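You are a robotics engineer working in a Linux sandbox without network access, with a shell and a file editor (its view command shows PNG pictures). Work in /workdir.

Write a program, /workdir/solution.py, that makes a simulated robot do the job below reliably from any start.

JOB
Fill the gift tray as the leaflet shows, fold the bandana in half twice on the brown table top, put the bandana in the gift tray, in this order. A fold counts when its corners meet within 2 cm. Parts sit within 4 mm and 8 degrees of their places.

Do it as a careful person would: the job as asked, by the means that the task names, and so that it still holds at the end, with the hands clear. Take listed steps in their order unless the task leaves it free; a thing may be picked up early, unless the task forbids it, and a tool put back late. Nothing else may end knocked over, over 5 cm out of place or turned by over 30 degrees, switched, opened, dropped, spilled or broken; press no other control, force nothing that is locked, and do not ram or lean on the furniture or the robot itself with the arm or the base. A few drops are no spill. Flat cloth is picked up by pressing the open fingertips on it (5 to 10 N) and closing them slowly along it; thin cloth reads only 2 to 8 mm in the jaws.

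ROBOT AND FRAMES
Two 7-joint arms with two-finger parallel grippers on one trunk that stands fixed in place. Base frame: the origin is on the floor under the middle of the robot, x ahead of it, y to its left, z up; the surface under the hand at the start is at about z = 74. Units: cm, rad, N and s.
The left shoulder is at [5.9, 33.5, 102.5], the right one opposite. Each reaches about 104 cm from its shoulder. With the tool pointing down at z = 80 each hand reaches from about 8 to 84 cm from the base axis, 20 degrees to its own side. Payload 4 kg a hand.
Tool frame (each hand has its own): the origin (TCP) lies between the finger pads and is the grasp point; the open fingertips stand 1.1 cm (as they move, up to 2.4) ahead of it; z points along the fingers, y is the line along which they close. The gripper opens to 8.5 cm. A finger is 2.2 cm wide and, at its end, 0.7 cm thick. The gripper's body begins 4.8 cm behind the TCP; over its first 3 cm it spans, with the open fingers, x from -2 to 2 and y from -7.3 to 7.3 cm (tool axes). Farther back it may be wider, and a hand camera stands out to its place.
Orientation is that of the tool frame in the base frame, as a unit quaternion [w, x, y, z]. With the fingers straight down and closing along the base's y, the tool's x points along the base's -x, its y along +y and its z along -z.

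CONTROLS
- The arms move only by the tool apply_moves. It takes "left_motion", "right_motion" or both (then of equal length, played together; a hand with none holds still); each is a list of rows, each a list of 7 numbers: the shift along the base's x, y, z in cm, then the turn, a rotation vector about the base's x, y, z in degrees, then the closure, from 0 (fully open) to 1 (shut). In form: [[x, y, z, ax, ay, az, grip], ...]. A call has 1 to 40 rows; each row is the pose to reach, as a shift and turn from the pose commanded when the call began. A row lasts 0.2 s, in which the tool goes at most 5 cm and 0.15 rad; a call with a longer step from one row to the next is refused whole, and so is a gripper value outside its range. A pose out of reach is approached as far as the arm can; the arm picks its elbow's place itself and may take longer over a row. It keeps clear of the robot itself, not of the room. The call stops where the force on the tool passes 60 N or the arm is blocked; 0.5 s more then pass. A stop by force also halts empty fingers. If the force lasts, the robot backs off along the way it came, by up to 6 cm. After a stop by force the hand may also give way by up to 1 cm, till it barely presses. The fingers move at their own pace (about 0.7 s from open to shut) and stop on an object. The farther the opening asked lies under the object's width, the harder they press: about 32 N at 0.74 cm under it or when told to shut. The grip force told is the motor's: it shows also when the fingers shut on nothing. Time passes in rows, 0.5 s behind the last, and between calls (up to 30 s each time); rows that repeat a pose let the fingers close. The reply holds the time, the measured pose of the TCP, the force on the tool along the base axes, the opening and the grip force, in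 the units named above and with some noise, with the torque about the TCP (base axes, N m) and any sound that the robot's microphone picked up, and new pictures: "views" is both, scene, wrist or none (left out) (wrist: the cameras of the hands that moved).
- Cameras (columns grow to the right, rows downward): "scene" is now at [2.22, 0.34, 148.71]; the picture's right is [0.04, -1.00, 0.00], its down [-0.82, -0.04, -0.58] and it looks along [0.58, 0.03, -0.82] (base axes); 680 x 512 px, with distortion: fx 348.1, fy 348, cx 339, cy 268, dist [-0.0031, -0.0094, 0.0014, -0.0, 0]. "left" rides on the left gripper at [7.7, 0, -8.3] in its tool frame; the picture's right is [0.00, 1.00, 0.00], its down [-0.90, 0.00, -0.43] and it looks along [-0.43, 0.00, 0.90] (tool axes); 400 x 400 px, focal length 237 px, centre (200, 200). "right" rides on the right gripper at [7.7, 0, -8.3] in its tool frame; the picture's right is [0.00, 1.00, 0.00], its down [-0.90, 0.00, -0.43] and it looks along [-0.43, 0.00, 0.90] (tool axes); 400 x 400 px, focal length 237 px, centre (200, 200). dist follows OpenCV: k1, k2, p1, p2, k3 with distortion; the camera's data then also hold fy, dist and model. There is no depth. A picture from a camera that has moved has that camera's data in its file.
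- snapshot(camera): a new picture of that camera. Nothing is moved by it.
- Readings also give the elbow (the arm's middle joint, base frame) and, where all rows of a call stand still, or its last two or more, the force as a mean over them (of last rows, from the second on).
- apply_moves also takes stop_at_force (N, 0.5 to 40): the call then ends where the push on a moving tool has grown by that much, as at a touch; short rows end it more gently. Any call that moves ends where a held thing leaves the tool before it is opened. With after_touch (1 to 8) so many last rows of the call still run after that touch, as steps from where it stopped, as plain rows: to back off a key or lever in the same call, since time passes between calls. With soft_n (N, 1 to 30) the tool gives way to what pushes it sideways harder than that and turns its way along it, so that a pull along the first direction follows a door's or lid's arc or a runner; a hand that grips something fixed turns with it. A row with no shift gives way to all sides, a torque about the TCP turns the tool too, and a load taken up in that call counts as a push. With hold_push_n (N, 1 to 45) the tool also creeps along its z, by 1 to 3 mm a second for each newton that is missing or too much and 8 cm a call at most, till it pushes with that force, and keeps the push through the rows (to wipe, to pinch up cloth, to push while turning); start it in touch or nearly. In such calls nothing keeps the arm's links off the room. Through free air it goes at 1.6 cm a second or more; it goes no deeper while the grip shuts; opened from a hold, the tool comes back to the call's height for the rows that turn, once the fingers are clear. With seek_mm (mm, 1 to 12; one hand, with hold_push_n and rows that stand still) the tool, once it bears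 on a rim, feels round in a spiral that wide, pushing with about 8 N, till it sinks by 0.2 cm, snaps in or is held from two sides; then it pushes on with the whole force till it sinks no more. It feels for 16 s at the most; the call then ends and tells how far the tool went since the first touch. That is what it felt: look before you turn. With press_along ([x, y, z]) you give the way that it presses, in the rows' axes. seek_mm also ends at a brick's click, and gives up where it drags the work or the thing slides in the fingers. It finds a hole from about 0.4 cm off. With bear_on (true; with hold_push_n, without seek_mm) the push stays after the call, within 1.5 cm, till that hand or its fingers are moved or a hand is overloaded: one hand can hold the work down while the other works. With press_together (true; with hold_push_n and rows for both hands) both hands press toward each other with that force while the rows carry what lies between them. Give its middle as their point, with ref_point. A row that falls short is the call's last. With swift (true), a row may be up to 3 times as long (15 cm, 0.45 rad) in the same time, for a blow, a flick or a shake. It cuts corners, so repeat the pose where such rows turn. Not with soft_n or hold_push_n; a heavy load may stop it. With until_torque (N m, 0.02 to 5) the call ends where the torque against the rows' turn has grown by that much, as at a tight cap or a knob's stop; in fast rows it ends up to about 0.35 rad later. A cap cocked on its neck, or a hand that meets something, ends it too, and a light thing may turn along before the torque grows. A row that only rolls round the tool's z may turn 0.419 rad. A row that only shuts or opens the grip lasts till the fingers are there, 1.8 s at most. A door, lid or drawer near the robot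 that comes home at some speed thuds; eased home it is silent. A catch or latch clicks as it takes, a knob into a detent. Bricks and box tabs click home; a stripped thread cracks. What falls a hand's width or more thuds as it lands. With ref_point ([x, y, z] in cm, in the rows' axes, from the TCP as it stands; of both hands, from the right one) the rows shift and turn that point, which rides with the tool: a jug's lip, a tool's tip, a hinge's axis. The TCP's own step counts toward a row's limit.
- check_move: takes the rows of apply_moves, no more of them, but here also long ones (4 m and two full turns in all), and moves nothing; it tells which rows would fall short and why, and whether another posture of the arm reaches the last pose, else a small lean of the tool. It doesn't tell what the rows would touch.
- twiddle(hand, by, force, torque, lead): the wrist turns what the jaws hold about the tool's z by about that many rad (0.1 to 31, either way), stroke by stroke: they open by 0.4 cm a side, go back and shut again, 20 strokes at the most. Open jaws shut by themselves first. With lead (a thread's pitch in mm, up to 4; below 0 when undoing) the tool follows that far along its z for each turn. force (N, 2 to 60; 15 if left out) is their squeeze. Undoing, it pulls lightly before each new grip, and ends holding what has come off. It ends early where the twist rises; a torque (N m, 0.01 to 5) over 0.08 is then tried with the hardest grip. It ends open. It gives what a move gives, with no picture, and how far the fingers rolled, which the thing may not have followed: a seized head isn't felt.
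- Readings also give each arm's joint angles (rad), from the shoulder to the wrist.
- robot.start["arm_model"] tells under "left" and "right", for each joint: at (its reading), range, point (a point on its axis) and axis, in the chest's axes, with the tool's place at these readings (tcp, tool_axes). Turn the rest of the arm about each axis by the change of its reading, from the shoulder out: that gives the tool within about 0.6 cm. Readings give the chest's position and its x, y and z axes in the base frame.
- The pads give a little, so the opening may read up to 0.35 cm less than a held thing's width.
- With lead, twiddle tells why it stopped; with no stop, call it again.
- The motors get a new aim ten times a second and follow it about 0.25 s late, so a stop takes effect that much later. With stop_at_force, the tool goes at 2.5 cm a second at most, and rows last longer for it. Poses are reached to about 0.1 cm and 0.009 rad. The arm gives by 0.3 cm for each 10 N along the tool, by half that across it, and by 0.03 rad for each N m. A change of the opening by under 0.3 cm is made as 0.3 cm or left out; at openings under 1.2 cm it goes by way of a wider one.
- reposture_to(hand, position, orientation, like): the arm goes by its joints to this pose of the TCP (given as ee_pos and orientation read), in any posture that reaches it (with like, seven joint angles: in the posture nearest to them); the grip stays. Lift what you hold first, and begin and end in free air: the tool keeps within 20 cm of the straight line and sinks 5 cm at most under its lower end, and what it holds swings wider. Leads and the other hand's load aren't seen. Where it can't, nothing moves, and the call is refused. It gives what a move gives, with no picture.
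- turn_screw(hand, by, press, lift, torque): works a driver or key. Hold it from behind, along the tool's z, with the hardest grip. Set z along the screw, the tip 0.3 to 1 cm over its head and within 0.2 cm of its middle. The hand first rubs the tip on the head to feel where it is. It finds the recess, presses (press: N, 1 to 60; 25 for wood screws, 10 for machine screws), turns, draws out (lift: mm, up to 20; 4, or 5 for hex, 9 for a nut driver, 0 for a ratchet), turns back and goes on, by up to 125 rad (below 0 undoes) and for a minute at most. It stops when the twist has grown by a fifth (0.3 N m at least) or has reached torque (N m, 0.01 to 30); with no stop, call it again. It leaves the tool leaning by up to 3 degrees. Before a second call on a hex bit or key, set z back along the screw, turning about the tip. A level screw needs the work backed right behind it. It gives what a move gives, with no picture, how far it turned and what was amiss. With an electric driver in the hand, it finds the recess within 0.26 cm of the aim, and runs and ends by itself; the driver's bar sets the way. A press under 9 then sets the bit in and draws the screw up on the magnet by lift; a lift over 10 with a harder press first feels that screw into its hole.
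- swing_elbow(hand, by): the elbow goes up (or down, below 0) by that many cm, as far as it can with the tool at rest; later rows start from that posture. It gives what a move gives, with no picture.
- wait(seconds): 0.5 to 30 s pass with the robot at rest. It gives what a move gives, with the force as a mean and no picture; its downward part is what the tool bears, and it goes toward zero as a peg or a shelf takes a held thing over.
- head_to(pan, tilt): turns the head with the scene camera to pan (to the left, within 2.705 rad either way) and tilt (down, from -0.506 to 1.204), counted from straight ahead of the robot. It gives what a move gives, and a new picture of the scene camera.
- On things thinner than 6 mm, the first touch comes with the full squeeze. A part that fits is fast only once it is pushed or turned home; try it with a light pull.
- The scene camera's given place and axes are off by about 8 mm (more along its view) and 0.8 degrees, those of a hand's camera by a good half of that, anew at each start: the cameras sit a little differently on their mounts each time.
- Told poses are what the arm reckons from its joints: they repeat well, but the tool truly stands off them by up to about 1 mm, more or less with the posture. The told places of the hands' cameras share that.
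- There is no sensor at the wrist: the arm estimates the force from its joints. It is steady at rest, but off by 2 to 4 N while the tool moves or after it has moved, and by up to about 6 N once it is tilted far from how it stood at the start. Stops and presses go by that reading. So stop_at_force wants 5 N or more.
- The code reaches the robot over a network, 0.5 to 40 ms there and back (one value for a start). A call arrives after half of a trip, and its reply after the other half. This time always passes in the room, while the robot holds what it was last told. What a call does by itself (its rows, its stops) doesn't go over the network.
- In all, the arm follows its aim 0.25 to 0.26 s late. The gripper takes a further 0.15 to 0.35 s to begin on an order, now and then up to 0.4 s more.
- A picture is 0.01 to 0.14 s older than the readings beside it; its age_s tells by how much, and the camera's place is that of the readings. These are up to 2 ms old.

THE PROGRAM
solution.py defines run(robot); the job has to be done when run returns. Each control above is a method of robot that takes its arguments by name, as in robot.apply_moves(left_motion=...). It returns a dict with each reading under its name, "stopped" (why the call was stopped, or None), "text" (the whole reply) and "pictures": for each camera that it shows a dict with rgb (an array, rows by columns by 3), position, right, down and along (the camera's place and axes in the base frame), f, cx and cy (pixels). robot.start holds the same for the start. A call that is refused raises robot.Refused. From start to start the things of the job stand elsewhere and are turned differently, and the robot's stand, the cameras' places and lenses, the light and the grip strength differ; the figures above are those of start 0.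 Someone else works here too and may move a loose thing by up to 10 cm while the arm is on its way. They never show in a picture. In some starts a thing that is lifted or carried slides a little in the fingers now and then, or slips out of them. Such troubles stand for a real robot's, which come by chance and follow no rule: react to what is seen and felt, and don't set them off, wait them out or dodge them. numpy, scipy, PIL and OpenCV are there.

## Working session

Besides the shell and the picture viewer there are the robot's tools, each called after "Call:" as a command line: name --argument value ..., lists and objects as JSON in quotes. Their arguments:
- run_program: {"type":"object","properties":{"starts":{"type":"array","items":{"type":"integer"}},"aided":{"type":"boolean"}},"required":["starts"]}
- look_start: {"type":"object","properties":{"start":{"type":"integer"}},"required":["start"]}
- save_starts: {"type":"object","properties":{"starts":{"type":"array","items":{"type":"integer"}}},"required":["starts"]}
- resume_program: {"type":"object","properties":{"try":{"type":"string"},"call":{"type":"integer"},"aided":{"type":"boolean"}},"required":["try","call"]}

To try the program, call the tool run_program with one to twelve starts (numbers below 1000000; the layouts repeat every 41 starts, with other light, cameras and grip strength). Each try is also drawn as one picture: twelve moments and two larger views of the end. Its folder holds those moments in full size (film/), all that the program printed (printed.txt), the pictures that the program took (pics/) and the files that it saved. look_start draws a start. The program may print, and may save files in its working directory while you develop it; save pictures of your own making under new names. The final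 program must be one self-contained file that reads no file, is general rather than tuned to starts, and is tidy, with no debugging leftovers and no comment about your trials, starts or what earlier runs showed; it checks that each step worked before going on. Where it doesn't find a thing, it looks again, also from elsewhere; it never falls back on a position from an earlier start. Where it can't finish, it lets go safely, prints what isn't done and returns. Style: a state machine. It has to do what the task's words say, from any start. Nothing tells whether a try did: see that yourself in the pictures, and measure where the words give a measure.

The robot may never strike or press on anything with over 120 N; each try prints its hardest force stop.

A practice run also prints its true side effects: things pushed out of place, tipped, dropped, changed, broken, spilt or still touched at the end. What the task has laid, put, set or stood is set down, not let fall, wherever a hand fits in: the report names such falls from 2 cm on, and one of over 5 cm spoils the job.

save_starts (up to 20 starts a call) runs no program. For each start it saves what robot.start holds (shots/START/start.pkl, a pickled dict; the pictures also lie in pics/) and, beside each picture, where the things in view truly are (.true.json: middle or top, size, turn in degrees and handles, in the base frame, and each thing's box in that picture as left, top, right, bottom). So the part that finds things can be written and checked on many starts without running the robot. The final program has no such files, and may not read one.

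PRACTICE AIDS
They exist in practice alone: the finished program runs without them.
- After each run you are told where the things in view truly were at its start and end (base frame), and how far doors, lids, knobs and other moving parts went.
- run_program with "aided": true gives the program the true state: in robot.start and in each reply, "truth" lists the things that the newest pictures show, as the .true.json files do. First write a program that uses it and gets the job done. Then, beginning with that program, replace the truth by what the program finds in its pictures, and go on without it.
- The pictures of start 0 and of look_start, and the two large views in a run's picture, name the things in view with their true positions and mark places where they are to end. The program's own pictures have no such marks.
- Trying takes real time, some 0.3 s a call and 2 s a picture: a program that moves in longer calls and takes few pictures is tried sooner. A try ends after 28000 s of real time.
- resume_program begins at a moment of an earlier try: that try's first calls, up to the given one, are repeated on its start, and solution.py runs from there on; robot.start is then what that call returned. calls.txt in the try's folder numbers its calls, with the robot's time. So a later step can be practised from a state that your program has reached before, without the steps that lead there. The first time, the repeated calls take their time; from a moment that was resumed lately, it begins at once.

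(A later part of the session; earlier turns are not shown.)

View /workdir/tmp/m.png

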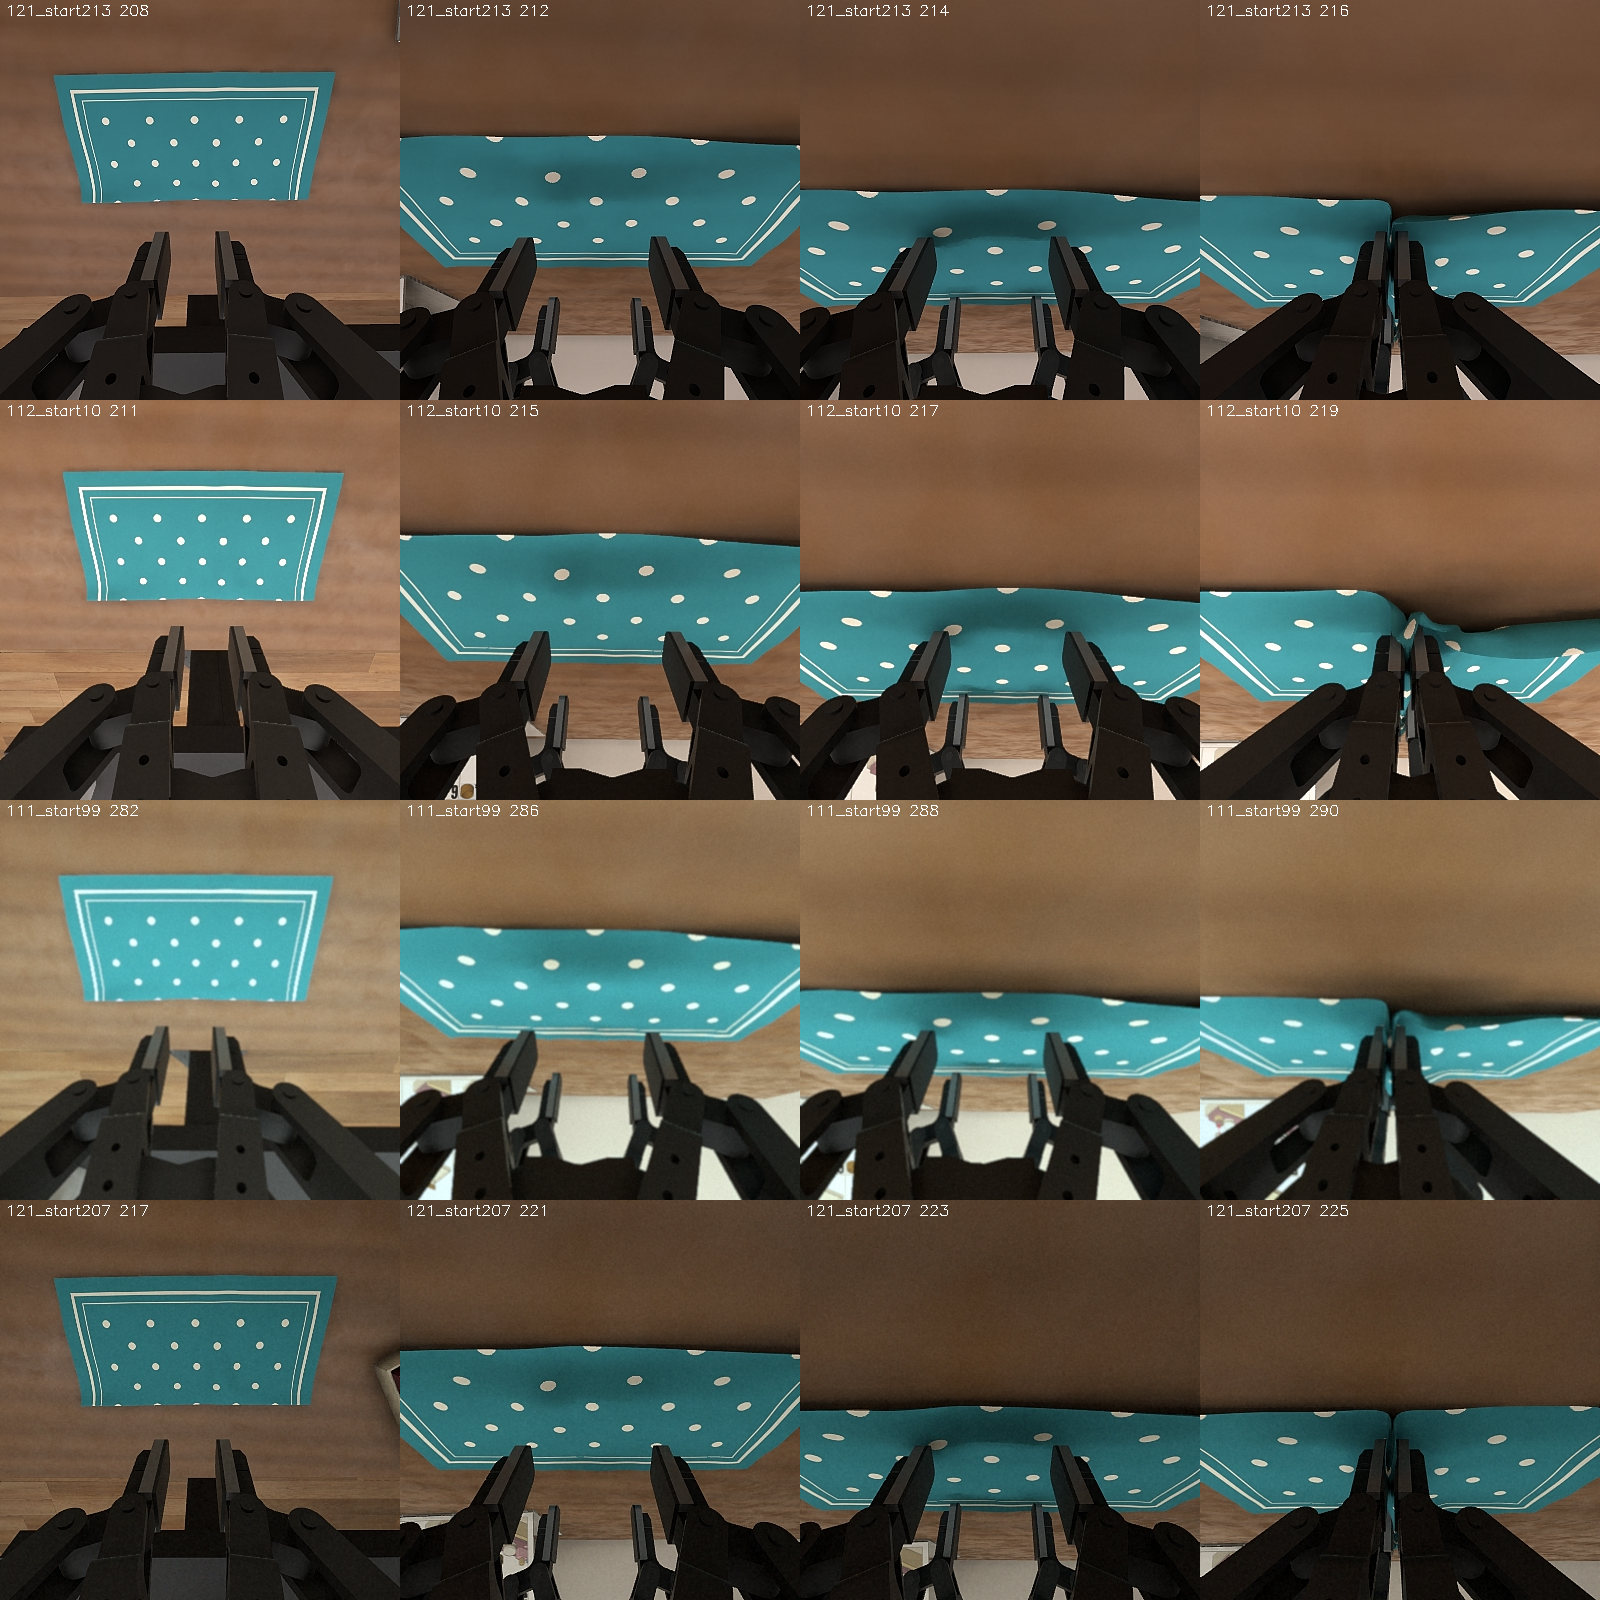

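```bash
cd /workdir; ls; wc -l src/*.py; cat src/c_vision.py
```

```text
__pycache__
dev
pics
runs
shots
solution.py
src
start0
tmp
   166 src/a_geom.py
    94 src/b_things.py
   344 src/c_vision.py
   198 src/d_motion.py
   311 src/e_scene.py
   578 src/f_parts.py
   444 src/g_cloth.py
   216 src/h_job.py
  2351 total


# ---------------------------------------------------------------- seeing

def tip_reach(opening):
    """How far the fingertips stand ahead of the TCP."""
    return np.sqrt(32.66 - (opening / 2 - .55) ** 2) - 3.255


def finger_shades(opening):
    """Boxes in the tool frame that cover all that the palm and the fingers hide from the hand's camera."""
    tip, palm = tip_reach(opening), Solid(0, 0, (3.6, 7), -8, -4.9)
    return [palm] + [Solid(0, side * (opening / 2 + middle), size, tip - far, tip - near) for side in (-1, 1)
                     for middle, size, far, near in ((.6, (2.6, 1.6), 2, -.2), (1., (2.8, 2.4), 4, 1.2), (1.9, (3.6, 4.2), 7.5, 3))]


def filled(mask):
    """A mask rid of specks, with its narrow gaps and its holes closed."""
    mask = cv2.morphologyEx(mask.astype(np.uint8), cv2.MORPH_OPEN, np.ones((2, 2), np.uint8))
    return ndimage.binary_fill_holes(cv2.morphologyEx(mask, cv2.MORPH_CLOSE, np.ones((15, 15), np.uint8)))


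class Camera:
    """What is learnt about one camera: the error of its mount (cm, degrees), and how it shows the table's brown."""

    def __init__(self):
        self.mount, self.calibrated, self.brown = np.zeros(6), False, None


class View:
    """One picture, with the camera that took it, its hand's tool at that moment, and points along the arms in view."""

    def __init__(self, picture, camera, tool=None, opening=0., limbs=()):
        axes = np.array([picture['right'], picture['down'], picture['along']]).T
        self.told = Frame(picture['position'], Rotation.from_matrix(axes).as_matrix())
        self.camera, self.tool, self.limbs = camera, tool, limbs
        self.shades = finger_shades(opening) if tool else []
        self.f, self.centre = vec(picture['f'], picture.get('fy', picture['f'])), vec(picture['cx'], picture['cy']) - .5
        rgb = np.asarray(picture['rgb'], np.float32)
        if picture.get('dist') is not None:
            lens = np.array([[self.f[0], 0, self.centre[0]], [0, self.f[1], self.centre[1]], [0, 0, 1]])
            rgb = cv2.undistort(rgb, lens, vec(*picture['dist']))
        self.rgb, self.size = cv2.GaussianBlur(rgb, (0, 0), .7), vec(*rgb.shape[1::-1])

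    def colour(self):
        """A mask for each colour, told by red and blue against green and by brightness, all against the table's."""
        if self.camera.brown is None:
            self.camera.brown = self.table_colour()
        logs = np.log(self.rgb + 4) - self.camera.brown
        red, blue, light = logs[..., 0] - logs[..., 1], logs[..., 2] - logs[..., 1], logs.mean(2)
        brown = (np.abs(red) < .12) & (np.abs(blue + 1.7 * red) < .15)
        return {
            'brown': brown,
            'gold': (blue + 2 * red < -.21) & (blue < -.04) & (red > -.2) & (red < .3),
            'green': (red < -.2) & (blue < np.minimum(-.25 - red, .15)),
            'teal': (red < -.62) & (blue > .22) & (blue < .52),
            'blue': (red < -.1) & (blue > .2 + .7 * np.minimum(-red, .3) + .25 * np.maximum(-.45 - red, 0)),
            'red': (red > .05) & (blue > .08) & (blue + red > .28),
            'pale': (red > -.45) & (red < -.13) & (blue > .02) & (blue < .43) & (light > -.1),
            'black': (light < -.6) & (red < -.1) & (blue > .05) & (blue < .4)}

    @property
    def eye(self):
        return self.told @ Frame(self.camera.mount[:3], turn(self.camera.mount[3:]))

    def logs_at(self, points):
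        pixels = self.project(points)
        return np.log(self.sample(pixels[None, self.inside(pixels)])[0] + 4)

    def table_colour(self):
        """The commonest brown in the direction of the table top."""
        found = self.logs_at(np.array(list(itertools.product(range(35, 90), range(-65, 45), [TABLE])), float))
        tint, middle = found[:, [0, 2]] - found[:, [1]], vec(.33, -.38)
        for width in (.18, .13, .1, .1):
            apart = norm(tint - middle, axis=1)
            chosen = apart <= max(width, np.quantile(apart, .05))
            middle = np.median(tint[chosen], 0)
        return np.median(found[chosen], 0)

    def take_colours_from(self, tray_pose):
        """The table's sheen shifts its colour in close views; the tray's matt floor is the steadier standard."""
        floor = np.array(list(itertools.product(range(-6, 7), range(-8, 9), [TRAY_WALL])), float)
        self.camera.brown = np.median(self.logs_at(tray_pose(floor)), 0) - (.58, .815, 1.)

    def project(self, points):
        q = self.eye.inv(points)
        return q[..., :2] / np.maximum(q[..., 2:], .5) * self.f + self.centre

    def inside(self, pixels, margin=1):
        return ((pixels >= margin) & (pixels <= self.size - 1 - margin)).all(-1)

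    def ground(self, pixels, z):
        """Where the rays of these pixels meet the level z."""
        eye = self.eye
        rays = np.c_[(pixels - self.centre) / self.f, np.ones(len(pixels))] @ eye.R.T
        return eye.p + rays * ((z - eye.p[2]) / np.minimum(rays[:, 2], -.05))[:, None]

    def sample(self, pixels, image=None):
        pixels = pixels.astype(np.float32)
        return cv2.remap(self.rgb if image is None else image, pixels[..., 0], pixels[..., 1], cv2.INTER_CUBIC,
                         borderMode=cv2.BORDER_REPLICATE)

    def sees(self, points, placed, own=None):
        """Which points are in the picture and hidden neither by the fingers nor by the placed things."""
        eye, seen = self.eye.p, self.inside(self.project(points), 4)
        for thing, pose in placed.items():
            local, origin = pose.inv(points), pose.inv(eye)
            for solid in thing.solids:
                seen &= ~solid.hides(local, origin, -.09 if thing is own else .1)
        for solid in self.shades:
            seen &= ~solid.hides(self.tool.inv(points), self.tool.inv(eye))
        return seen

    def cover(self, placed):
        """A mask of the pixels that the arms, the fingers and the placed things take up."""
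        mask = np.zeros(self.rgb.shape[:2], np.uint8)
        corners = np.array(list(itertools.product((-1, 1), repeat=3)))
        shapes = [(pose, solid, 3 if thing.name == 'leaflet' else .3) for thing, pose in placed.items() for solid in thing.solids]
        for pose, solid, margin in shapes + [(self.tool, solid, 0) for solid in self.shades]:
            points = pose(solid.mid + corners * (solid.half + margin))
            if self.eye.inv(points)[:, 2].max() > 1:
                cv2.fillConvexPoly(mask, cv2.convexHull(np.round(self.project(points)).astype(np.int32)), 1)
        for point in self.limbs:
            depth = self.eye.inv(point)[2]
            if depth > 12:
                cv2.circle(mask, np.round(self.project(point)).astype(int).tolist(), int(8 * self.f[0] / depth), 1, -1)
        return mask > 0

    def cloth(self):
        """A mask of the bandana with its white pattern."""
        return filled(self.colour['teal'])

    def pattern(self):
        """A mask of the white pattern in a picture from close over the bandana, where nothing else is so poor in red."""
        red, green, _ = np.moveaxis(self.rgb, 2, 0)
        teal = red < .7 * green
        return filled(teal) & ~teal & (red > .75 * np.median(green[teal]))


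class Finder:
    """Finds a thing by colour: a pose is good where its shape covers its colours and just outside they end."""

    def __init__(self, thing, views, others):
        self.thing, self.views, self.maps = thing, views, []
        colours = [solid.colour for solid in thing.looks]
        for view in views:
            unknown = view.cover(others) | view.colour['black'] | view.cloth()
            against = np.where(view.colour['brown'], -1, -.3)
            self.maps.append(np.array([np.pad(np.where(view.colour[c], 1, against) * ~unknown, 1) for c in colours]))

    def skin(self, looks, grow):
        skins = [solid.grown(grow).skin(self.thing.grain) for solid in looks]
        parts = [(points, areas, np.full(len(points), index)) for index, (points, areas) in enumerate(skins)]
        points, areas, colour = (np.concatenate(column) for column in zip(*parts))
        scatter = np.random.default_rng(0).uniform(-.4, .4, points.shape) * self.thing.grain
        return points + np.cross(scatter, areas / norm(areas, axis=1, keepdims=True)), areas, colour

    def rate(self, skins, R, p):
        """For each pose its score, and the share of its visible area that shows its colours."""
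        sums = np.zeros((2, 3, len(p)))
        for view, evidence in zip(self.views, self.maps):
            eye = view.eye
            spin, shift = (eye.R.T @ R).astype(np.float32), eye.inv(p).astype(np.float32)
            for k, (points, areas, colour) in enumerate(skins):
                q = spin @ points.T.astype(np.float32) + shift[:, :, None]
                depth = np.maximum(q[:, 2], 2)
                area = np.maximum(-((spin @ areas.T.astype(np.float32)) * q).sum(1), 0) / depth ** 3 * view.f[0] ** 2
                u, v = (np.clip(q[:, i] / depth * view.f[i] + view.centre[i] + 1.5, 0, view.size[i] + 1).astype(int) for i in (0, 1))
                found = evidence[colour, v, u]
                sums[k] += (area * found).sum(1), (area * (found > 0)).sum(1), (area * (found != 0)).sum(1)
        (score, coloured, seen), (_, coloured_wide, seen_wide) = sums
        spill = np.clip((coloured_wide - coloured) / np.maximum(seen_wide - seen, .15 * seen + 1), 0, 1)
        return score + .3 * coloured - 1.2 * spill * coloured, coloured / (seen + 10)

    def spots(self, z, rng):
        """Places at the level z within the blobs of the thing's colour; those in a blob of about its size count most."""
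        spots, chances = [], []
        for view, evidence in zip(self.views, self.maps):
            _, labels, blobs, centres = cv2.connectedComponentsWithStats((evidence[0, 1:-1, 1:-1] > 0).astype(np.uint8))
            v, u = np.nonzero(labels)
            inward = rng.uniform(size=(len(u), 1)) ** .3
            spots.append(view.ground(np.c_[u, v] * (1 - inward) + centres[labels[v, u]] * inward, z))
            area = blobs[labels[v, u], cv2.CC_STAT_AREA] * (norm(spots[-1] - view.eye.p, axis=1) / view.f[0]) ** 2
            ratio = area / (4 * self.thing.looks[0].half[0] * self.thing.looks[0].half[1])
            chances.append(np.minimum(3 * ratio, 1) / np.maximum(ratio / 3, 1) ** 2)
        return np.vstack(spots), np.concatenate(chances)

    def search(self, allowed, floor, rest, rng=np.random.default_rng(0)):
        """The best pose in this way of resting whose place passes the test allowed, and its share; None if nothing shows."""
        looks = self.thing.looks_in(rest)
        middle, skins = rest(looks[0].mid), [self.skin(looks, grow) for grow in (0, .7 * self.thing.grain)]
        spots, chances = self.spots(TABLE + middle[2], rng)
        chances = chances * allowed(spots)
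        if not chances.any():
            return None
        count = int(np.clip(np.count_nonzero(chances), 400, 2500))
        tries = np.c_[spots[rng.choice(len(spots), count, p=chances / chances.sum()), :2], rng.uniform(0, 360, count)]
        for spread in (2., 1.4, 1., .7, .5, .3, .2, .12, .07):
            R = Rotation.from_euler('z', tries[:, 2:], degrees=True).as_matrix()
            p = np.c_[tries[:, :2], np.zeros(len(tries)) + floor(tries[:, :2])] + R @ (rest.p - at_height(middle, 0))
            score, share = self.rate(skins, R @ rest.R, p)
            order = np.argsort(-np.where(allowed(p), score, -np.inf))[:int(4 + 25 * spread)]
            scatter = spread * self.thing.grain * vec(1, 1, 50 / self.thing.radius)
            tries = np.vstack([tries[order], np.repeat(tries[order], 8, 0) + rng.normal(size=(8 * len(order), 3)) * scatter])
            tries[len(order)::4, 2] += 90 * (spread > .9)
        return Frame(p[order[0]], R[order[0]] @ rest.R), share[order[0]]


class Match:
    """The edges of a picture that lie nearest to the visible edges of a thing, within about sigma pixels."""

    def __init__(self, view, thing, placed, sigma):
        self.view, self.thing, pose = view, thing, placed[thing]
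        edges = thing.edges_in(pose, view.eye.p)
        rays = edges[:, :3] - pose.inv(view.eye.p)
        end_on = np.abs((rays * edges[:, 3:]).sum(1)) > .95 * norm(rays, axis=1)
        edges = edges[view.sees(pose(edges[:, :3]), placed, thing) & ~end_on]
        self.points, self.count, self.agreeing = edges[:, :3], len(edges), 0
        if not len(edges):
            return
        pixels = view.project(pose(self.points))
        along = view.project(pose(self.points + .05 * edges[:, 3:])) - pixels
        self.normals = along[:, ::-1] * (1, -1) / np.maximum(norm(along, axis=1, keepdims=True), 1e-9)
        steps = np.arange(-3 * sigma - 1, 3 * sigma + 1.01, .5)
        profile = view.sample(pixels[:, None] + self.normals[:, None] * steps[:, None])
        change, steps = profile[:, 2:] - profile[:, :-2], steps[1:-1]
        slope = norm(change, axis=2)
        if thing.pale:
            slope *= (change[..., 2] > 0) | (edges[:, 5:] > 0)
        peak = np.pad((slope[:, 1:-1] >= slope[:, 2:]) & (slope[:, 1:-1] >= slope[:, :-2]), ((0, 0), (1, 1)))
        k = np.clip((peak * np.minimum(slope, 30) * np.exp(-.5 * (steps / sigma) ** 2)).argmax(1), 1, len(steps) - 2)
        rows = np.arange(len(k))
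        before, top, after = slope[rows, k - 1], slope[rows, k], slope[rows, k + 1]
        offset = steps[k] + .25 * (before - after) / np.minimum(before - 2 * top + after, -1e-6) * peak[rows, k]
        self.pixels = pixels + self.normals * offset[:, None]
        self.weights = np.clip((top - 3) / 12, 0, 1) * peak[rows, k]
        self.agreeing = int(((self.weights > .2) & (np.abs(offset) < 1.3)).sum())

    def linear(self, pose):
        """The misses in pixels, and how they change with the thing's pose and with the camera's mount."""
        eye, points = self.view.eye, pose(self.points)
        q = eye.inv(points)
        across = self.normals * self.view.f / q[:, 2:]
        a = np.c_[across, -(across * q[:, :2]).sum(1) / q[:, 2]]
        world = a @ eye.R.T
        miss = ((self.view.project(points) - self.pixels) * self.normals).sum(1)
        return miss, np.c_[world, np.radians(np.cross(points - pose.p, world))], -np.c_[a, np.radians(np.cross(q, a))]


def freedom(shifts, turns, axes=np.eye(3)):
    """How far a pose may be off along and about the given axes (cm, degrees), as the weights of a prior."""
    return np.kron(np.eye(2), axes) @ np.diag(1 / np.r_[shifts, turns] ** 2) @ np.kron(np.eye(2), axes.T)


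ON_THE_TABLE = freedom((3, 3, .02), (.02, .02, 30))


def solve(matches, placed, priors, sigma, camera=None):
    """Moves the things in priors (thing: expected pose and freedom), and the camera's mount, onto the matches."""
    slot = {thing: np.arange(6) + 6 * k + 6 for k, thing in enumerate(priors)}
    for _ in range(3):
        H, g = np.zeros((6 + 6 * len(slot),) * 2), np.zeros(6 + 6 * len(slot))
        H[:6, :6] = np.eye(6) * (3 if camera else 1e12)
        g[:6] = 3 * camera.mount if camera else 0
        for thing, (expected, weight) in priors.items():
            H[np.ix_(slot[thing], slot[thing])] = weight
            g[slot[thing]] = weight @ np.r_[placed[thing].p - expected.p, turn_of(placed[thing].R @ expected.R.T)]
        for match in matches:
            if match.count:
                miss, by_pose, by_mount = match.linear(placed[match.thing])
                J, index = np.c_[by_mount, by_pose], np.r_[:6, slot[match.thing]]
                weight = match.weights / (1 + (miss / (.6 * sigma)) ** 2) ** 2
                H[np.ix_(index, index)] += J.T @ (weight[:, None] * J)
                g[index] += J.T @ (weight * miss)
        step = -np.linalg.solve(H, g)
        for thing, index in slot.items():
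            placed[thing] = placed[thing].shifted(step[index[:3]]).turned(step[index[3:]])
        if camera:
            camera.mount = camera.mount + step[:6]


def fit(views, placed, priors, camera=None, sigmas=(4, 3, 2, 1.4, 1)):
    """Fits the things in priors to the pictures' edges. Tells for each how many edge points agree, and their share."""
    catch = min(view.f[0] / norm(view.eye.p - placed[thing].p) * thing.pale for view in views for thing in priors)
    for sigma in [wide for wide in (10, 6.5) if wide < catch] + list(sigmas):
        matches = [Match(view, thing, placed, sigma) for view in views for thing in priors]
        solve(matches, placed, priors, sigma, camera)
    result = {}
    for thing in priors:
        agreeing, count = np.sum([(m.agreeing, m.count) for m in matches if m.thing is thing], 0)
        result[thing] = agreeing, agreeing / max(count, 1)
    return result


def find_leaflet(view, others):
    """The leaflet's pose by its foot: a pale line as long as itself, with bare table before it and beside it."""
    x, y = np.meshgrid(np.arange(30, 130, .5), np.arange(-100, 60, .5), indexing='ij')
    pixels, known = view.project(np.stack([x, y, 0 * x + TABLE], -1)), ~view.cover(others) & ~view.cloth()
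    contrast = view.sample(pixels, (known * (view.colour['pale'] * 1. - view.colour['brown'])).astype(np.float32)) * view.inside(pixels)
    offsets, best = np.stack(np.meshgrid(*[np.arange(-30, 30.1, .5)] * 2, 0, indexing='ij'), -1)[:, :, 0], (.55, None)
    for yaw in range(-130, -49, 2):
        along, behind, _ = np.moveaxis(frame(yaw=yaw).inv(offsets), -1, 0)
        face, front = (np.abs(along) < 20.5) & (behind > 0) & (behind < 1.5), (np.abs(along) < 21) & (behind < 0) & (behind > -1.5)
        beside = (np.abs(along) > 22) & (np.abs(along) < 27) & (behind > 0) & (behind < 1.5)
        score = cv2.filter2D(contrast, -1, .4 * face / face.sum() - .3 * front / front.sum() - .3 * beside / beside.sum())
        k = np.unravel_index(score.argmax(), score.shape)
        if score[k] > best[0]:
            best = score[k], frame(x[k], y[k], TABLE, yaw) @ Frame(R=turn((-27, 0, 0)))
    print('  leaflet', best[0], best[1] and (best[1].p, heading(best[1].R[:, 0])))  #D
    return best[1]


def divider_slip(view, pose):
    """How far the held divider is off this pose along itself, by where its gold ends under the camera."""
    end, steps = np.sign(pose.inv(view.eye.p)[0]), np.arange(-1.6, 1.61, .04)
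    pixels = view.project(pose([[(end * (10.45 + step), 0, z) for step in steps] for z in (0, 3.56)]))
    gold = view.sample(pixels, view.colour['gold'].astype(np.float32)).min(0)
    last = np.argmax(np.cumsum(gold - .5))
    return end * steps[last] if 5 < last < len(steps) - 5 and view.inside(pixels[:, last + 4]).all() else 0.


def lid_shows(view, pose):
    """Whether the dark band under the pot's lid is at the end of it where this pose has the lid."""
    facing, heights = heading(pose.inv(view.eye.p)), np.arange(.3, 2.91, .1)
    points = pose([[1.6 * towards(facing + aside) + z * UP for z in heights] for aside in range(-30, 31, 10)])
    blue = view.sample(view.project(points))[..., 2].mean(0)
    return heights[np.argmax(ndimage.grey_closing(blue, 9) - blue)] > 1.6


def rib_signs(views, placed, tray):
    """How much more the tray's walls show ribs where its pose expects them than at the other end."""
    signs = []
    for end in (1, -1):
        total = 1e-6
        for view, side in itertools.product(views, (-1, 1)):
            grid = np.stack(np.meshgrid(side * np.linspace(10.1, 10.4, 4), end * (SLOT_Y + np.arange(-2, 2.01, .1)), (2.4, 2.95),
                                        indexing='ij'), -1)
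            points = placed[tray](grid.transpose(0, 2, 1, 3).reshape(8, -1, 3))
            if view.sees(points[-1], {t: pose for t, pose in placed.items() if t is not tray}).all():
                light = np.log(view.sample(view.project(points)).mean(2) + 4).reshape(4, 2, -1).mean(0)
                total += np.abs(light - ndimage.gaussian_filter1d(light, 6, mode='nearest'))[:, 6:-6].mean()
        signs.append(total)
    return signs[0] / signs[1]
```

```bash
cd /workdir; cat src/e_scene.py
```

```text
# ---------------------------------------------------------------- knowing where things are

CRUISE = 89.                                        # the TCP's height on its way over the table
PARTS = ('divider', 'insert', 'yellow', 'green', 'blue', 'pink', 'pot', 'gold ring', 'silver ring')


def hand_points(opening):
    """Points on the fingers, and on the rest of the hand with its camera, in the tool frame."""
    fingers = []
    for back in (0, .6, 1.3, 2, 2.8, 3.6, 4.4, 5.2, 6, 7):
        thick, half = np.interp(back, (0, 3.6, 4.6, 6), (.75, 1.45, 2.6, 3.1)), np.interp(back, (3.2, 4.2), (1.1, 1.9))
        fingers += [(x * half, side * (opening / 2 + y * thick), tip_reach(opening) - back)
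                    for x in (-1, 0, 1) for y in (0, .5, 1) for side in (-1, 1)]
    palm = list(itertools.product((-2, 0, 2), (-2, 0, 2), (-4.8,))) + list(itertools.product((-4, 0, 4), (-6.5, -3, 0, 3, 6.5), (-8,)))
    camera = list(itertools.product((5.8, 7.7, 9.7), (-1.8, 0, 1.8), (-7.5, -11)))
    wrist = [(7.5 * x, 5 * y, z) for x, y, _ in map(towards, range(0, 360, 30)) for z in (-13, -18, -24)]
    return np.array(fingers), np.array(palm + camera + wrist, float)


def in_reach_of_view(spots):
    return (np.abs(spots[:, 0] - 70) < 45) & (np.abs(spots[:, 1] + 8) < 78)


class Scene:
    """Where the things are, and the looks and ways by which the hands find them."""

    def __init__(self, body):
        self.body, self.things = body, make_things()
        self.placed, self.hosts = {}, {}            # each thing's pose, and for a seated part what it sits in
        self.last_seen = {}
        self.tray, self.insert, self.leaflet, self.left_hand = (self.things[name] for name in ('tray', 'insert', 'leaflet', 'left hand'))

    def others(self, *things):
        return {thing: pose for thing, pose in self.placed.items() if thing not in things}

    def put(self, thing, pose):
        """Notes a thing's new pose; what sits in it goes along."""
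        if thing in self.placed:
            change = pose @ self.placed[thing].inv
            for rider in [rider for rider, host in self.hosts.items() if host is thing]:
                self.put(rider, change @ self.placed[rider])
        self.placed[thing] = pose

    def riders(self, thing):
        direct = [rider for rider, host in self.hosts.items() if host is thing]
        return direct + [further for rider in direct for further in self.riders(rider)]

    def left_holds_part(self):
        return self.left_hand in self.placed and self.body.holds('left')

    def clearance(self, points, *ignored):
        """The least distance from the points to any thing but the ignored ones, up to 3 cm."""
        least, middle = 3., points.mean(0)
        extent = norm((points - middle)[:, :2], axis=1).max()
        for thing, pose in self.others(*ignored).items():
            if thing.name in ('leaflet', 'left hand') or norm((pose.p - middle)[:2]) < extent + thing.radius + 5:
                least = min(least, thing.distance(points, pose).min())
        return least

    def floor(self, spots):
        """The height of what a thing would rest on at these places: the tray's floor or the table."""
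        if self.tray not in self.placed:
            return TABLE
        local = self.placed[self.tray].inv(np.c_[spots[:, :2], np.zeros(len(spots))])
        return TABLE + TRAY_WALL * (np.abs(local[:, :2]) < np.divide(TRAY_SIZE, 2)).all(1)

    def on_table(self, points):
        """Whether the points lie over the stretch of table that the things first took up."""
        return ((points[:, :2] > self.table[0]) & (points[:, :2] < self.table[1])).all()

    def on_bare_table(self, points):
        return self.on_table(points) and all(cv2.pointPolygonTest(self.cloth_outline, p, True) < -3 for p in points[:, :2].astype(float).tolist())

    # ---- ways

    def off_the_leaflet(self, stance):
        """The stance, drawn back from the leaflet far enough for the hand to turn there."""
        if self.leaflet not in self.placed:
            return stance
        pose = self.placed[self.leaflet]
        offset, back = stance.p - pose.p, level(pose.R[:, 2])
        near = offset @ back + 13 - .45 * (stance.p[2] - 8 - TABLE)
        return stance.but(by=-back * near) if near > 0 and abs(offset @ pose.R[:, 0]) < 36 else stance

    def way(self, start, goal, cruise=CRUISE):
        """Up, across and down from one stance to another."""
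        low, high = (stance.but(z=max(stance.p[2], cruise)) for stance in (start, goal))
        way = [low, self.off_the_leaflet(low), self.off_the_leaflet(high).but(opening=goal.opening), high, goal]
        return [b for a, b in zip([start] + way, way) if norm(a.p - b.p) + abs(a.yaw - b.yaw) > .05] or [goal]

    def travel(self, hand, goal, cruise=CRUISE, rest=1):
        self.body.move(hand, *self.way(self.body.stance(hand), goal, cruise), rest=rest)

    def park(self, *hands):
        """Takes hands out to their sides, clear of the things and of the head's view."""
        for hand in hands:
            now, p = self.body.stance(hand), vec(26, 68 if hand == 'left' else -68, 100)
            clear = self.off_the_leaflet(now.but(z=94)).but(z=max(now.p[2], 94))
            if norm(clear.p - now.p) > 2:
                self.body.go({hand: self.way(now, clear)})
            rest = Stance(p, self.body.arms[hand].bearing(p) + 180)
            try:
                self.body.reposture(hand, rest)
            except self.body.robot.Refused:
                self.body.go({hand: [Stance(p * (1.8, .7, 1), clear.yaw, opening=clear.opening)]})
                self.body.reposture(hand, rest)

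    def unwind(self):
        """Sets the right arm straight if its wrist has come to bend over backward."""
        if self.body.joints('right')[5] < -.2 and not self.body.holds('right'):
            self.park('right')

    def look(self, point, height, yaw=None, hand='right'):
        """A picture from over a point, with the wrist turned as near to yaw (from the arm's bearing) as it can be."""
        self.unwind()
        arm, now = self.body.arms[hand], self.body.stance(hand)
        bearing, outward = arm.bearing(point), level(point - arm.shoulder)
        yaw = np.clip(now.yaw - bearing, 50, 310) if yaw is None else yaw
        for lean, spin in sorted(itertools.product((0, 10, 20, 30, 40, 50, -15), (0, 30, -30, 70, -70, 120, -120)),
                                 key=lambda choice: 2.5 * abs(choice[0]) + abs(choice[1])):
            stance = Stance(point, bearing + yaw + spin, outward * lean, now.opening)
            stance = stance.but(by=-stance.tool.R[:, 2] * height)
            if (ARM_SPAN[0] < arm.span(stance.tool) < ARM_SPAN[1]
                    and self.clearance(stance.tool(np.vstack(hand_points(now.opening)))) > 2
                    and self.body.can_go(hand, self.way(now, stance))):
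                self.travel(hand, stance)
                return self.body.view(hand)
        raise Trouble('there is no place to look from')

    # ---- finding

    def settle(self, views, thing, pose):
        """A resting thing's pose refined on the edges in the pictures, how many of them agree, and their share."""
        def refined(start):
            placed = {**self.placed, thing: start}
            placed.update({rider: start @ self.placed[thing].inv @ self.placed[rider] for rider in self.riders(thing)})
            agreeing, share = fit(views, placed, {thing: (start, ON_THE_TABLE)})[thing]
            return placed[thing], agreeing, share

        best = refined(pose)
        for _ in range(2):
            if not .3 < best[2] < .9:
                break
            shifts = [best[0].R @ towards(angle) * thing.grain / 2 for angle in range(0, 360, 90)]
            other = max((refined(best[0].shifted(at_height(shift, 0))) for shift in shifts), key=lambda result: result[1])
            if other[1] < 1.1 * best[1]:
                break
            best = other
        return best

    def readings(self, thing, pose):
        """The poses that a thing's colours can't tell from this one and that are worth trying: turned by a half or a quarter."""
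        middle = Frame(pose(thing.solids[0].mid))
        angles = (0, 90, 180, 270) if thing.on_its_flank(pose) else (0, 180) if thing.radius > 10 else (0,)
        poses = [middle @ frame(yaw=angle) @ middle.inv @ pose for angle in angles]
        if thing.name in ('tray', 'divider'):
            return [max(poses, key=lambda turned: turned.R[:, 0] @ self.placed.get(thing, pose).R[:, 0])]
        return poses

    def find(self, thing, views, near=None, within=14., fallen=False):
        """Searches the pictures for a thing, upright unless it may have fallen, and keeps its pose if it shows well enough."""
        open_tray = [self.tray] if fallen and thing.looks[0].colour != 'pale' else []
        finder, refuted = Finder(thing, views, self.others(thing, *self.riders(thing), *open_tray)), []
        floor = self.floor if thing is not self.tray else lambda spots: TABLE

        def allowed(spots):
            chosen = in_reach_of_view(spots) if near is None else norm((spots - near)[:, :2], axis=1) < within
            return np.all([chosen] + [norm((spots - spot)[:, :2], axis=1) > thing.radius for spot in refuted], 0)

        for attempt in range(3):
            needed = (.65 if thing is self.tray else .78) if views[0].camera.calibrated else .42 + .15 * attempt
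            guesses, fits = list(filter(None, (finder.search(allowed, floor, rest) for rest in thing.rests[:None if fallen else 1]))), []
            for pose, coloured in guesses:
                for flip in self.readings(thing, pose) if coloured > .35 else ():
                    fits.append(self.settle(views, thing, flip))
                    print('  found', thing.name, round(coloured, 2), fits[-1][1], round(fits[-1][2], 2), fits[-1][0].p, round(heading(fits[-1][0].R[:, 0]), 1), fits[-1][0].R[2])  #D
            fits = [(agreeing * share, pose) for pose, agreeing, share in fits if share > needed and agreeing >= 12]
            if fits:
                self.put(thing, max(fits, key=lambda entry: entry[0])[1])
                return True
            refuted += [pose.p for pose, _ in guesses[:1]]
        return False

    def confirm(self, thing, view, strict=False):
        """Whether the picture shows a thing about where it is thought to be; if so, its pose is refined."""
        pose, agreeing, share = self.settle([view], thing, self.placed[thing])
        print('  confirm', thing.name, agreeing, round(share, 2), pose.p - self.placed[thing].p)  #D
        if strict or norm(pose.p - self.placed[thing].p) > .6:
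            if agreeing < 40 or share < .8:
                return False
        elif agreeing < 15 or share < (.55 if thing is self.tray else .68):
            return False
        self.put(thing, pose)
        return True

    def update(self, view, wanted=None):
        """Checks the wanted part and the loose ones in plain view. False if one has been moved: it is sought, or else forgotten."""
        unmoved = True
        for thing in [self.things[name] for name in PARTS]:
            if thing in self.placed and thing not in self.hosts and not (thing is wanted and self.left_holds_part()):
                points = self.placed[thing](thing.points)
                plain = norm(points.mean(0) - view.eye.p) < 32 and view.sees(points, self.others(thing)).mean() > .7
                if (plain or thing is wanted) and not self.confirm(thing, view):
                    before = self.placed[thing]
                    if not self.find(thing, [view], before.p, fallen=True):
                        print('! lost', thing.name)  #D
                        self.forget(thing, before.p)
                    unmoved &= thing in self.placed and alike(self.placed[thing], before, thing)
        return unmoved

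    def locate(self, *things):
        """Seeks those of the parts whose places are not known."""
        for thing in things * 2:
            if thing not in self.placed:
                self.seek(thing)

    def seek(self, thing):
        """Looks for a part from place after place: first where it was, then all over the table."""
        near, edge = self.last_seen.get(thing), self.table[0, 0]
        places = [(vec(edge + 10 + 20 * row, 15 - 24 * k, TABLE), 26, 100 + 160 * ((row + k) % 2)) for row in (0, 1) for k in range(4)]
        places.sort(key=lambda place: norm(place[0] - (self.home if near is None else near)))
        views = []
        for point, height, yaw in ([] if near is None else [(near, 17, None), (near, 24, 130)]) + places:
            views.append(self.look(at_height(point, TABLE), height, yaw))
            if self.find(thing, views[-2:], fallen=near is not None):
                return self.update(views[-1])
        raise Trouble(f'the {thing.name} is nowhere to be seen')

    def track_tray(self):
        """Makes sure of the tray's place, and seeks it if it has been moved. Gives the picture that showed it."""
        for height, yaw in ((24, None), (30, 120), (30, 240)):
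            view = self.look(self.placed[self.tray].p, height, yaw)
            if self.confirm(self.tray, view) or self.find(self.tray, [view], self.placed[self.tray].p):
                return view
        raise Trouble('the tray is not to be seen')

    def forget(self, thing, near):
        """Notes that a part is not where it should be, and about where to seek it."""
        self.placed.pop(thing, None)
        self.hosts.pop(thing, None)
        self.last_seen[thing] = near

    def overview(self):
        """Finds the large things from the head, with both hands out of the way."""
        self.park(*HANDS)
        large = [self.things[name] for name in ('insert', 'divider', 'tray')]
        for pan, tilt in ((-.1, .95), (-.45, .85), (.25, 1.05)):
            self.body.robot.head_to(pan=pan, tilt=tilt)
            view = self.body.view('scene')
            if all([thing in self.placed or self.find(thing, [view]) for thing in large]):
                leaflet = find_leaflet(view, self.placed)
                if leaflet:
                    self.placed[self.leaflet] = leaflet
                    return view
        raise Trouble('not found: ' + ', '.join(thing.name for thing in large + [self.leaflet] if thing not in self.placed))

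    def calibrate(self, views, things):
        """Finds the error of a camera's mount from its pictures of large things."""
        camera, matches = views[0].camera, []
        rough = dict(self.placed)
        for view, thing in itertools.product(views, things):
            kept = self.placed[thing]
            if view.sees(kept(thing.points), {}).mean() > .75 and self.find(thing, [view], kept.p, 4):
                if angle_between(self.placed[thing].R[:, 0], rough[thing].R[:, 0]) < 8:
                    matches.append(Match(view, thing, self.placed, 1))
                else:
                    self.placed[thing] = kept
        priors = {thing: (self.placed[thing], ON_THE_TABLE) for thing in things}
        for sigma in (40, 10, 3):
            solve(matches, self.placed, priors, sigma, camera)
        camera.calibrated = True
        for thing in things:
            fit(views, self.placed, priors, camera, (3, 2))
            self.placed[thing] = self.settle(views, thing, self.placed[thing])[0]
        return fit(views, self.placed, priors, camera, (3, 2, 1.4, 1, 1))

    def survey(self, attempt):
        """Finds all things to a fraction of a millimetre, and the error of the right hand's camera with them."""
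        self.placed, self.body.cameras['right'] = {}, Camera()
        overview = self.overview()
        middle, tray = self.placed[self.insert].p, self.placed[self.tray].p
        self.home = middle
        looks = (tray, 27, 170), (middle + (-3, -3, 0), 28, 80), (middle, 14, 110), (middle, 14, 250), (middle + (-3, 8, 0), 28, 280)
        views = [self.look(point, height, yaw + 25 * attempt * (-1) ** attempt) for point, height, yaw in looks]
        views[0].take_colours_from(self.placed[self.tray])
        result = self.calibrate(views, [self.insert, self.tray, self.things['divider']])
        print('mount', views[0].camera.mount, [(t.name, r) for t, r in result.items()])  #D
        if min(share for _, share in result.values()) < .55:
            raise Trouble('the pictures do not agree with one another')
        ribs = rib_signs(views, self.placed, self.tray)
        print('ribs', ribs)  #D
        if ribs < 1:
            self.placed[self.tray] = self.placed[self.tray].turned((0, 0, 180))
        for name in ('green', 'blue', 'pink', 'yellow', 'pot', 'gold ring', 'silver ring'):
            self.find(self.things[name], views)
        known = [thing for thing in self.placed if thing is not self.leaflet]
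        fit(views, self.placed, {thing: (self.placed[thing], ON_THE_TABLE) for thing in known}, views[0].camera, (2, 1.4, 1))
        print('mount', views[0].camera.mount)  #D
        self.map_table(overview)

    def map_table(self, overview):
        _, labels, blobs, _ = cv2.connectedComponentsWithStats(overview.cloth().astype(np.uint8))
        rows, columns = np.nonzero(labels == 1 + blobs[1:, cv2.CC_STAT_AREA].argmax())
        cloth = overview.ground(np.c_[columns, rows], TABLE)
        taken = np.vstack([cloth] + [pose(thing.points) for thing, pose in self.placed.items()])
        self.cloth_middle, self.cloth_outline = cloth.mean(0), cv2.convexHull(cloth[:, :2].astype(np.float32))
        self.table = np.array([taken.min(0), taken.max(0)])[:, :2]
        grid = np.array(list(itertools.product(range(25, 90, 3), range(-80, 30, 3), [TABLE])))
        self.table_spots = np.array([spot for spot in grid if self.on_bare_table(spot[None])])
```

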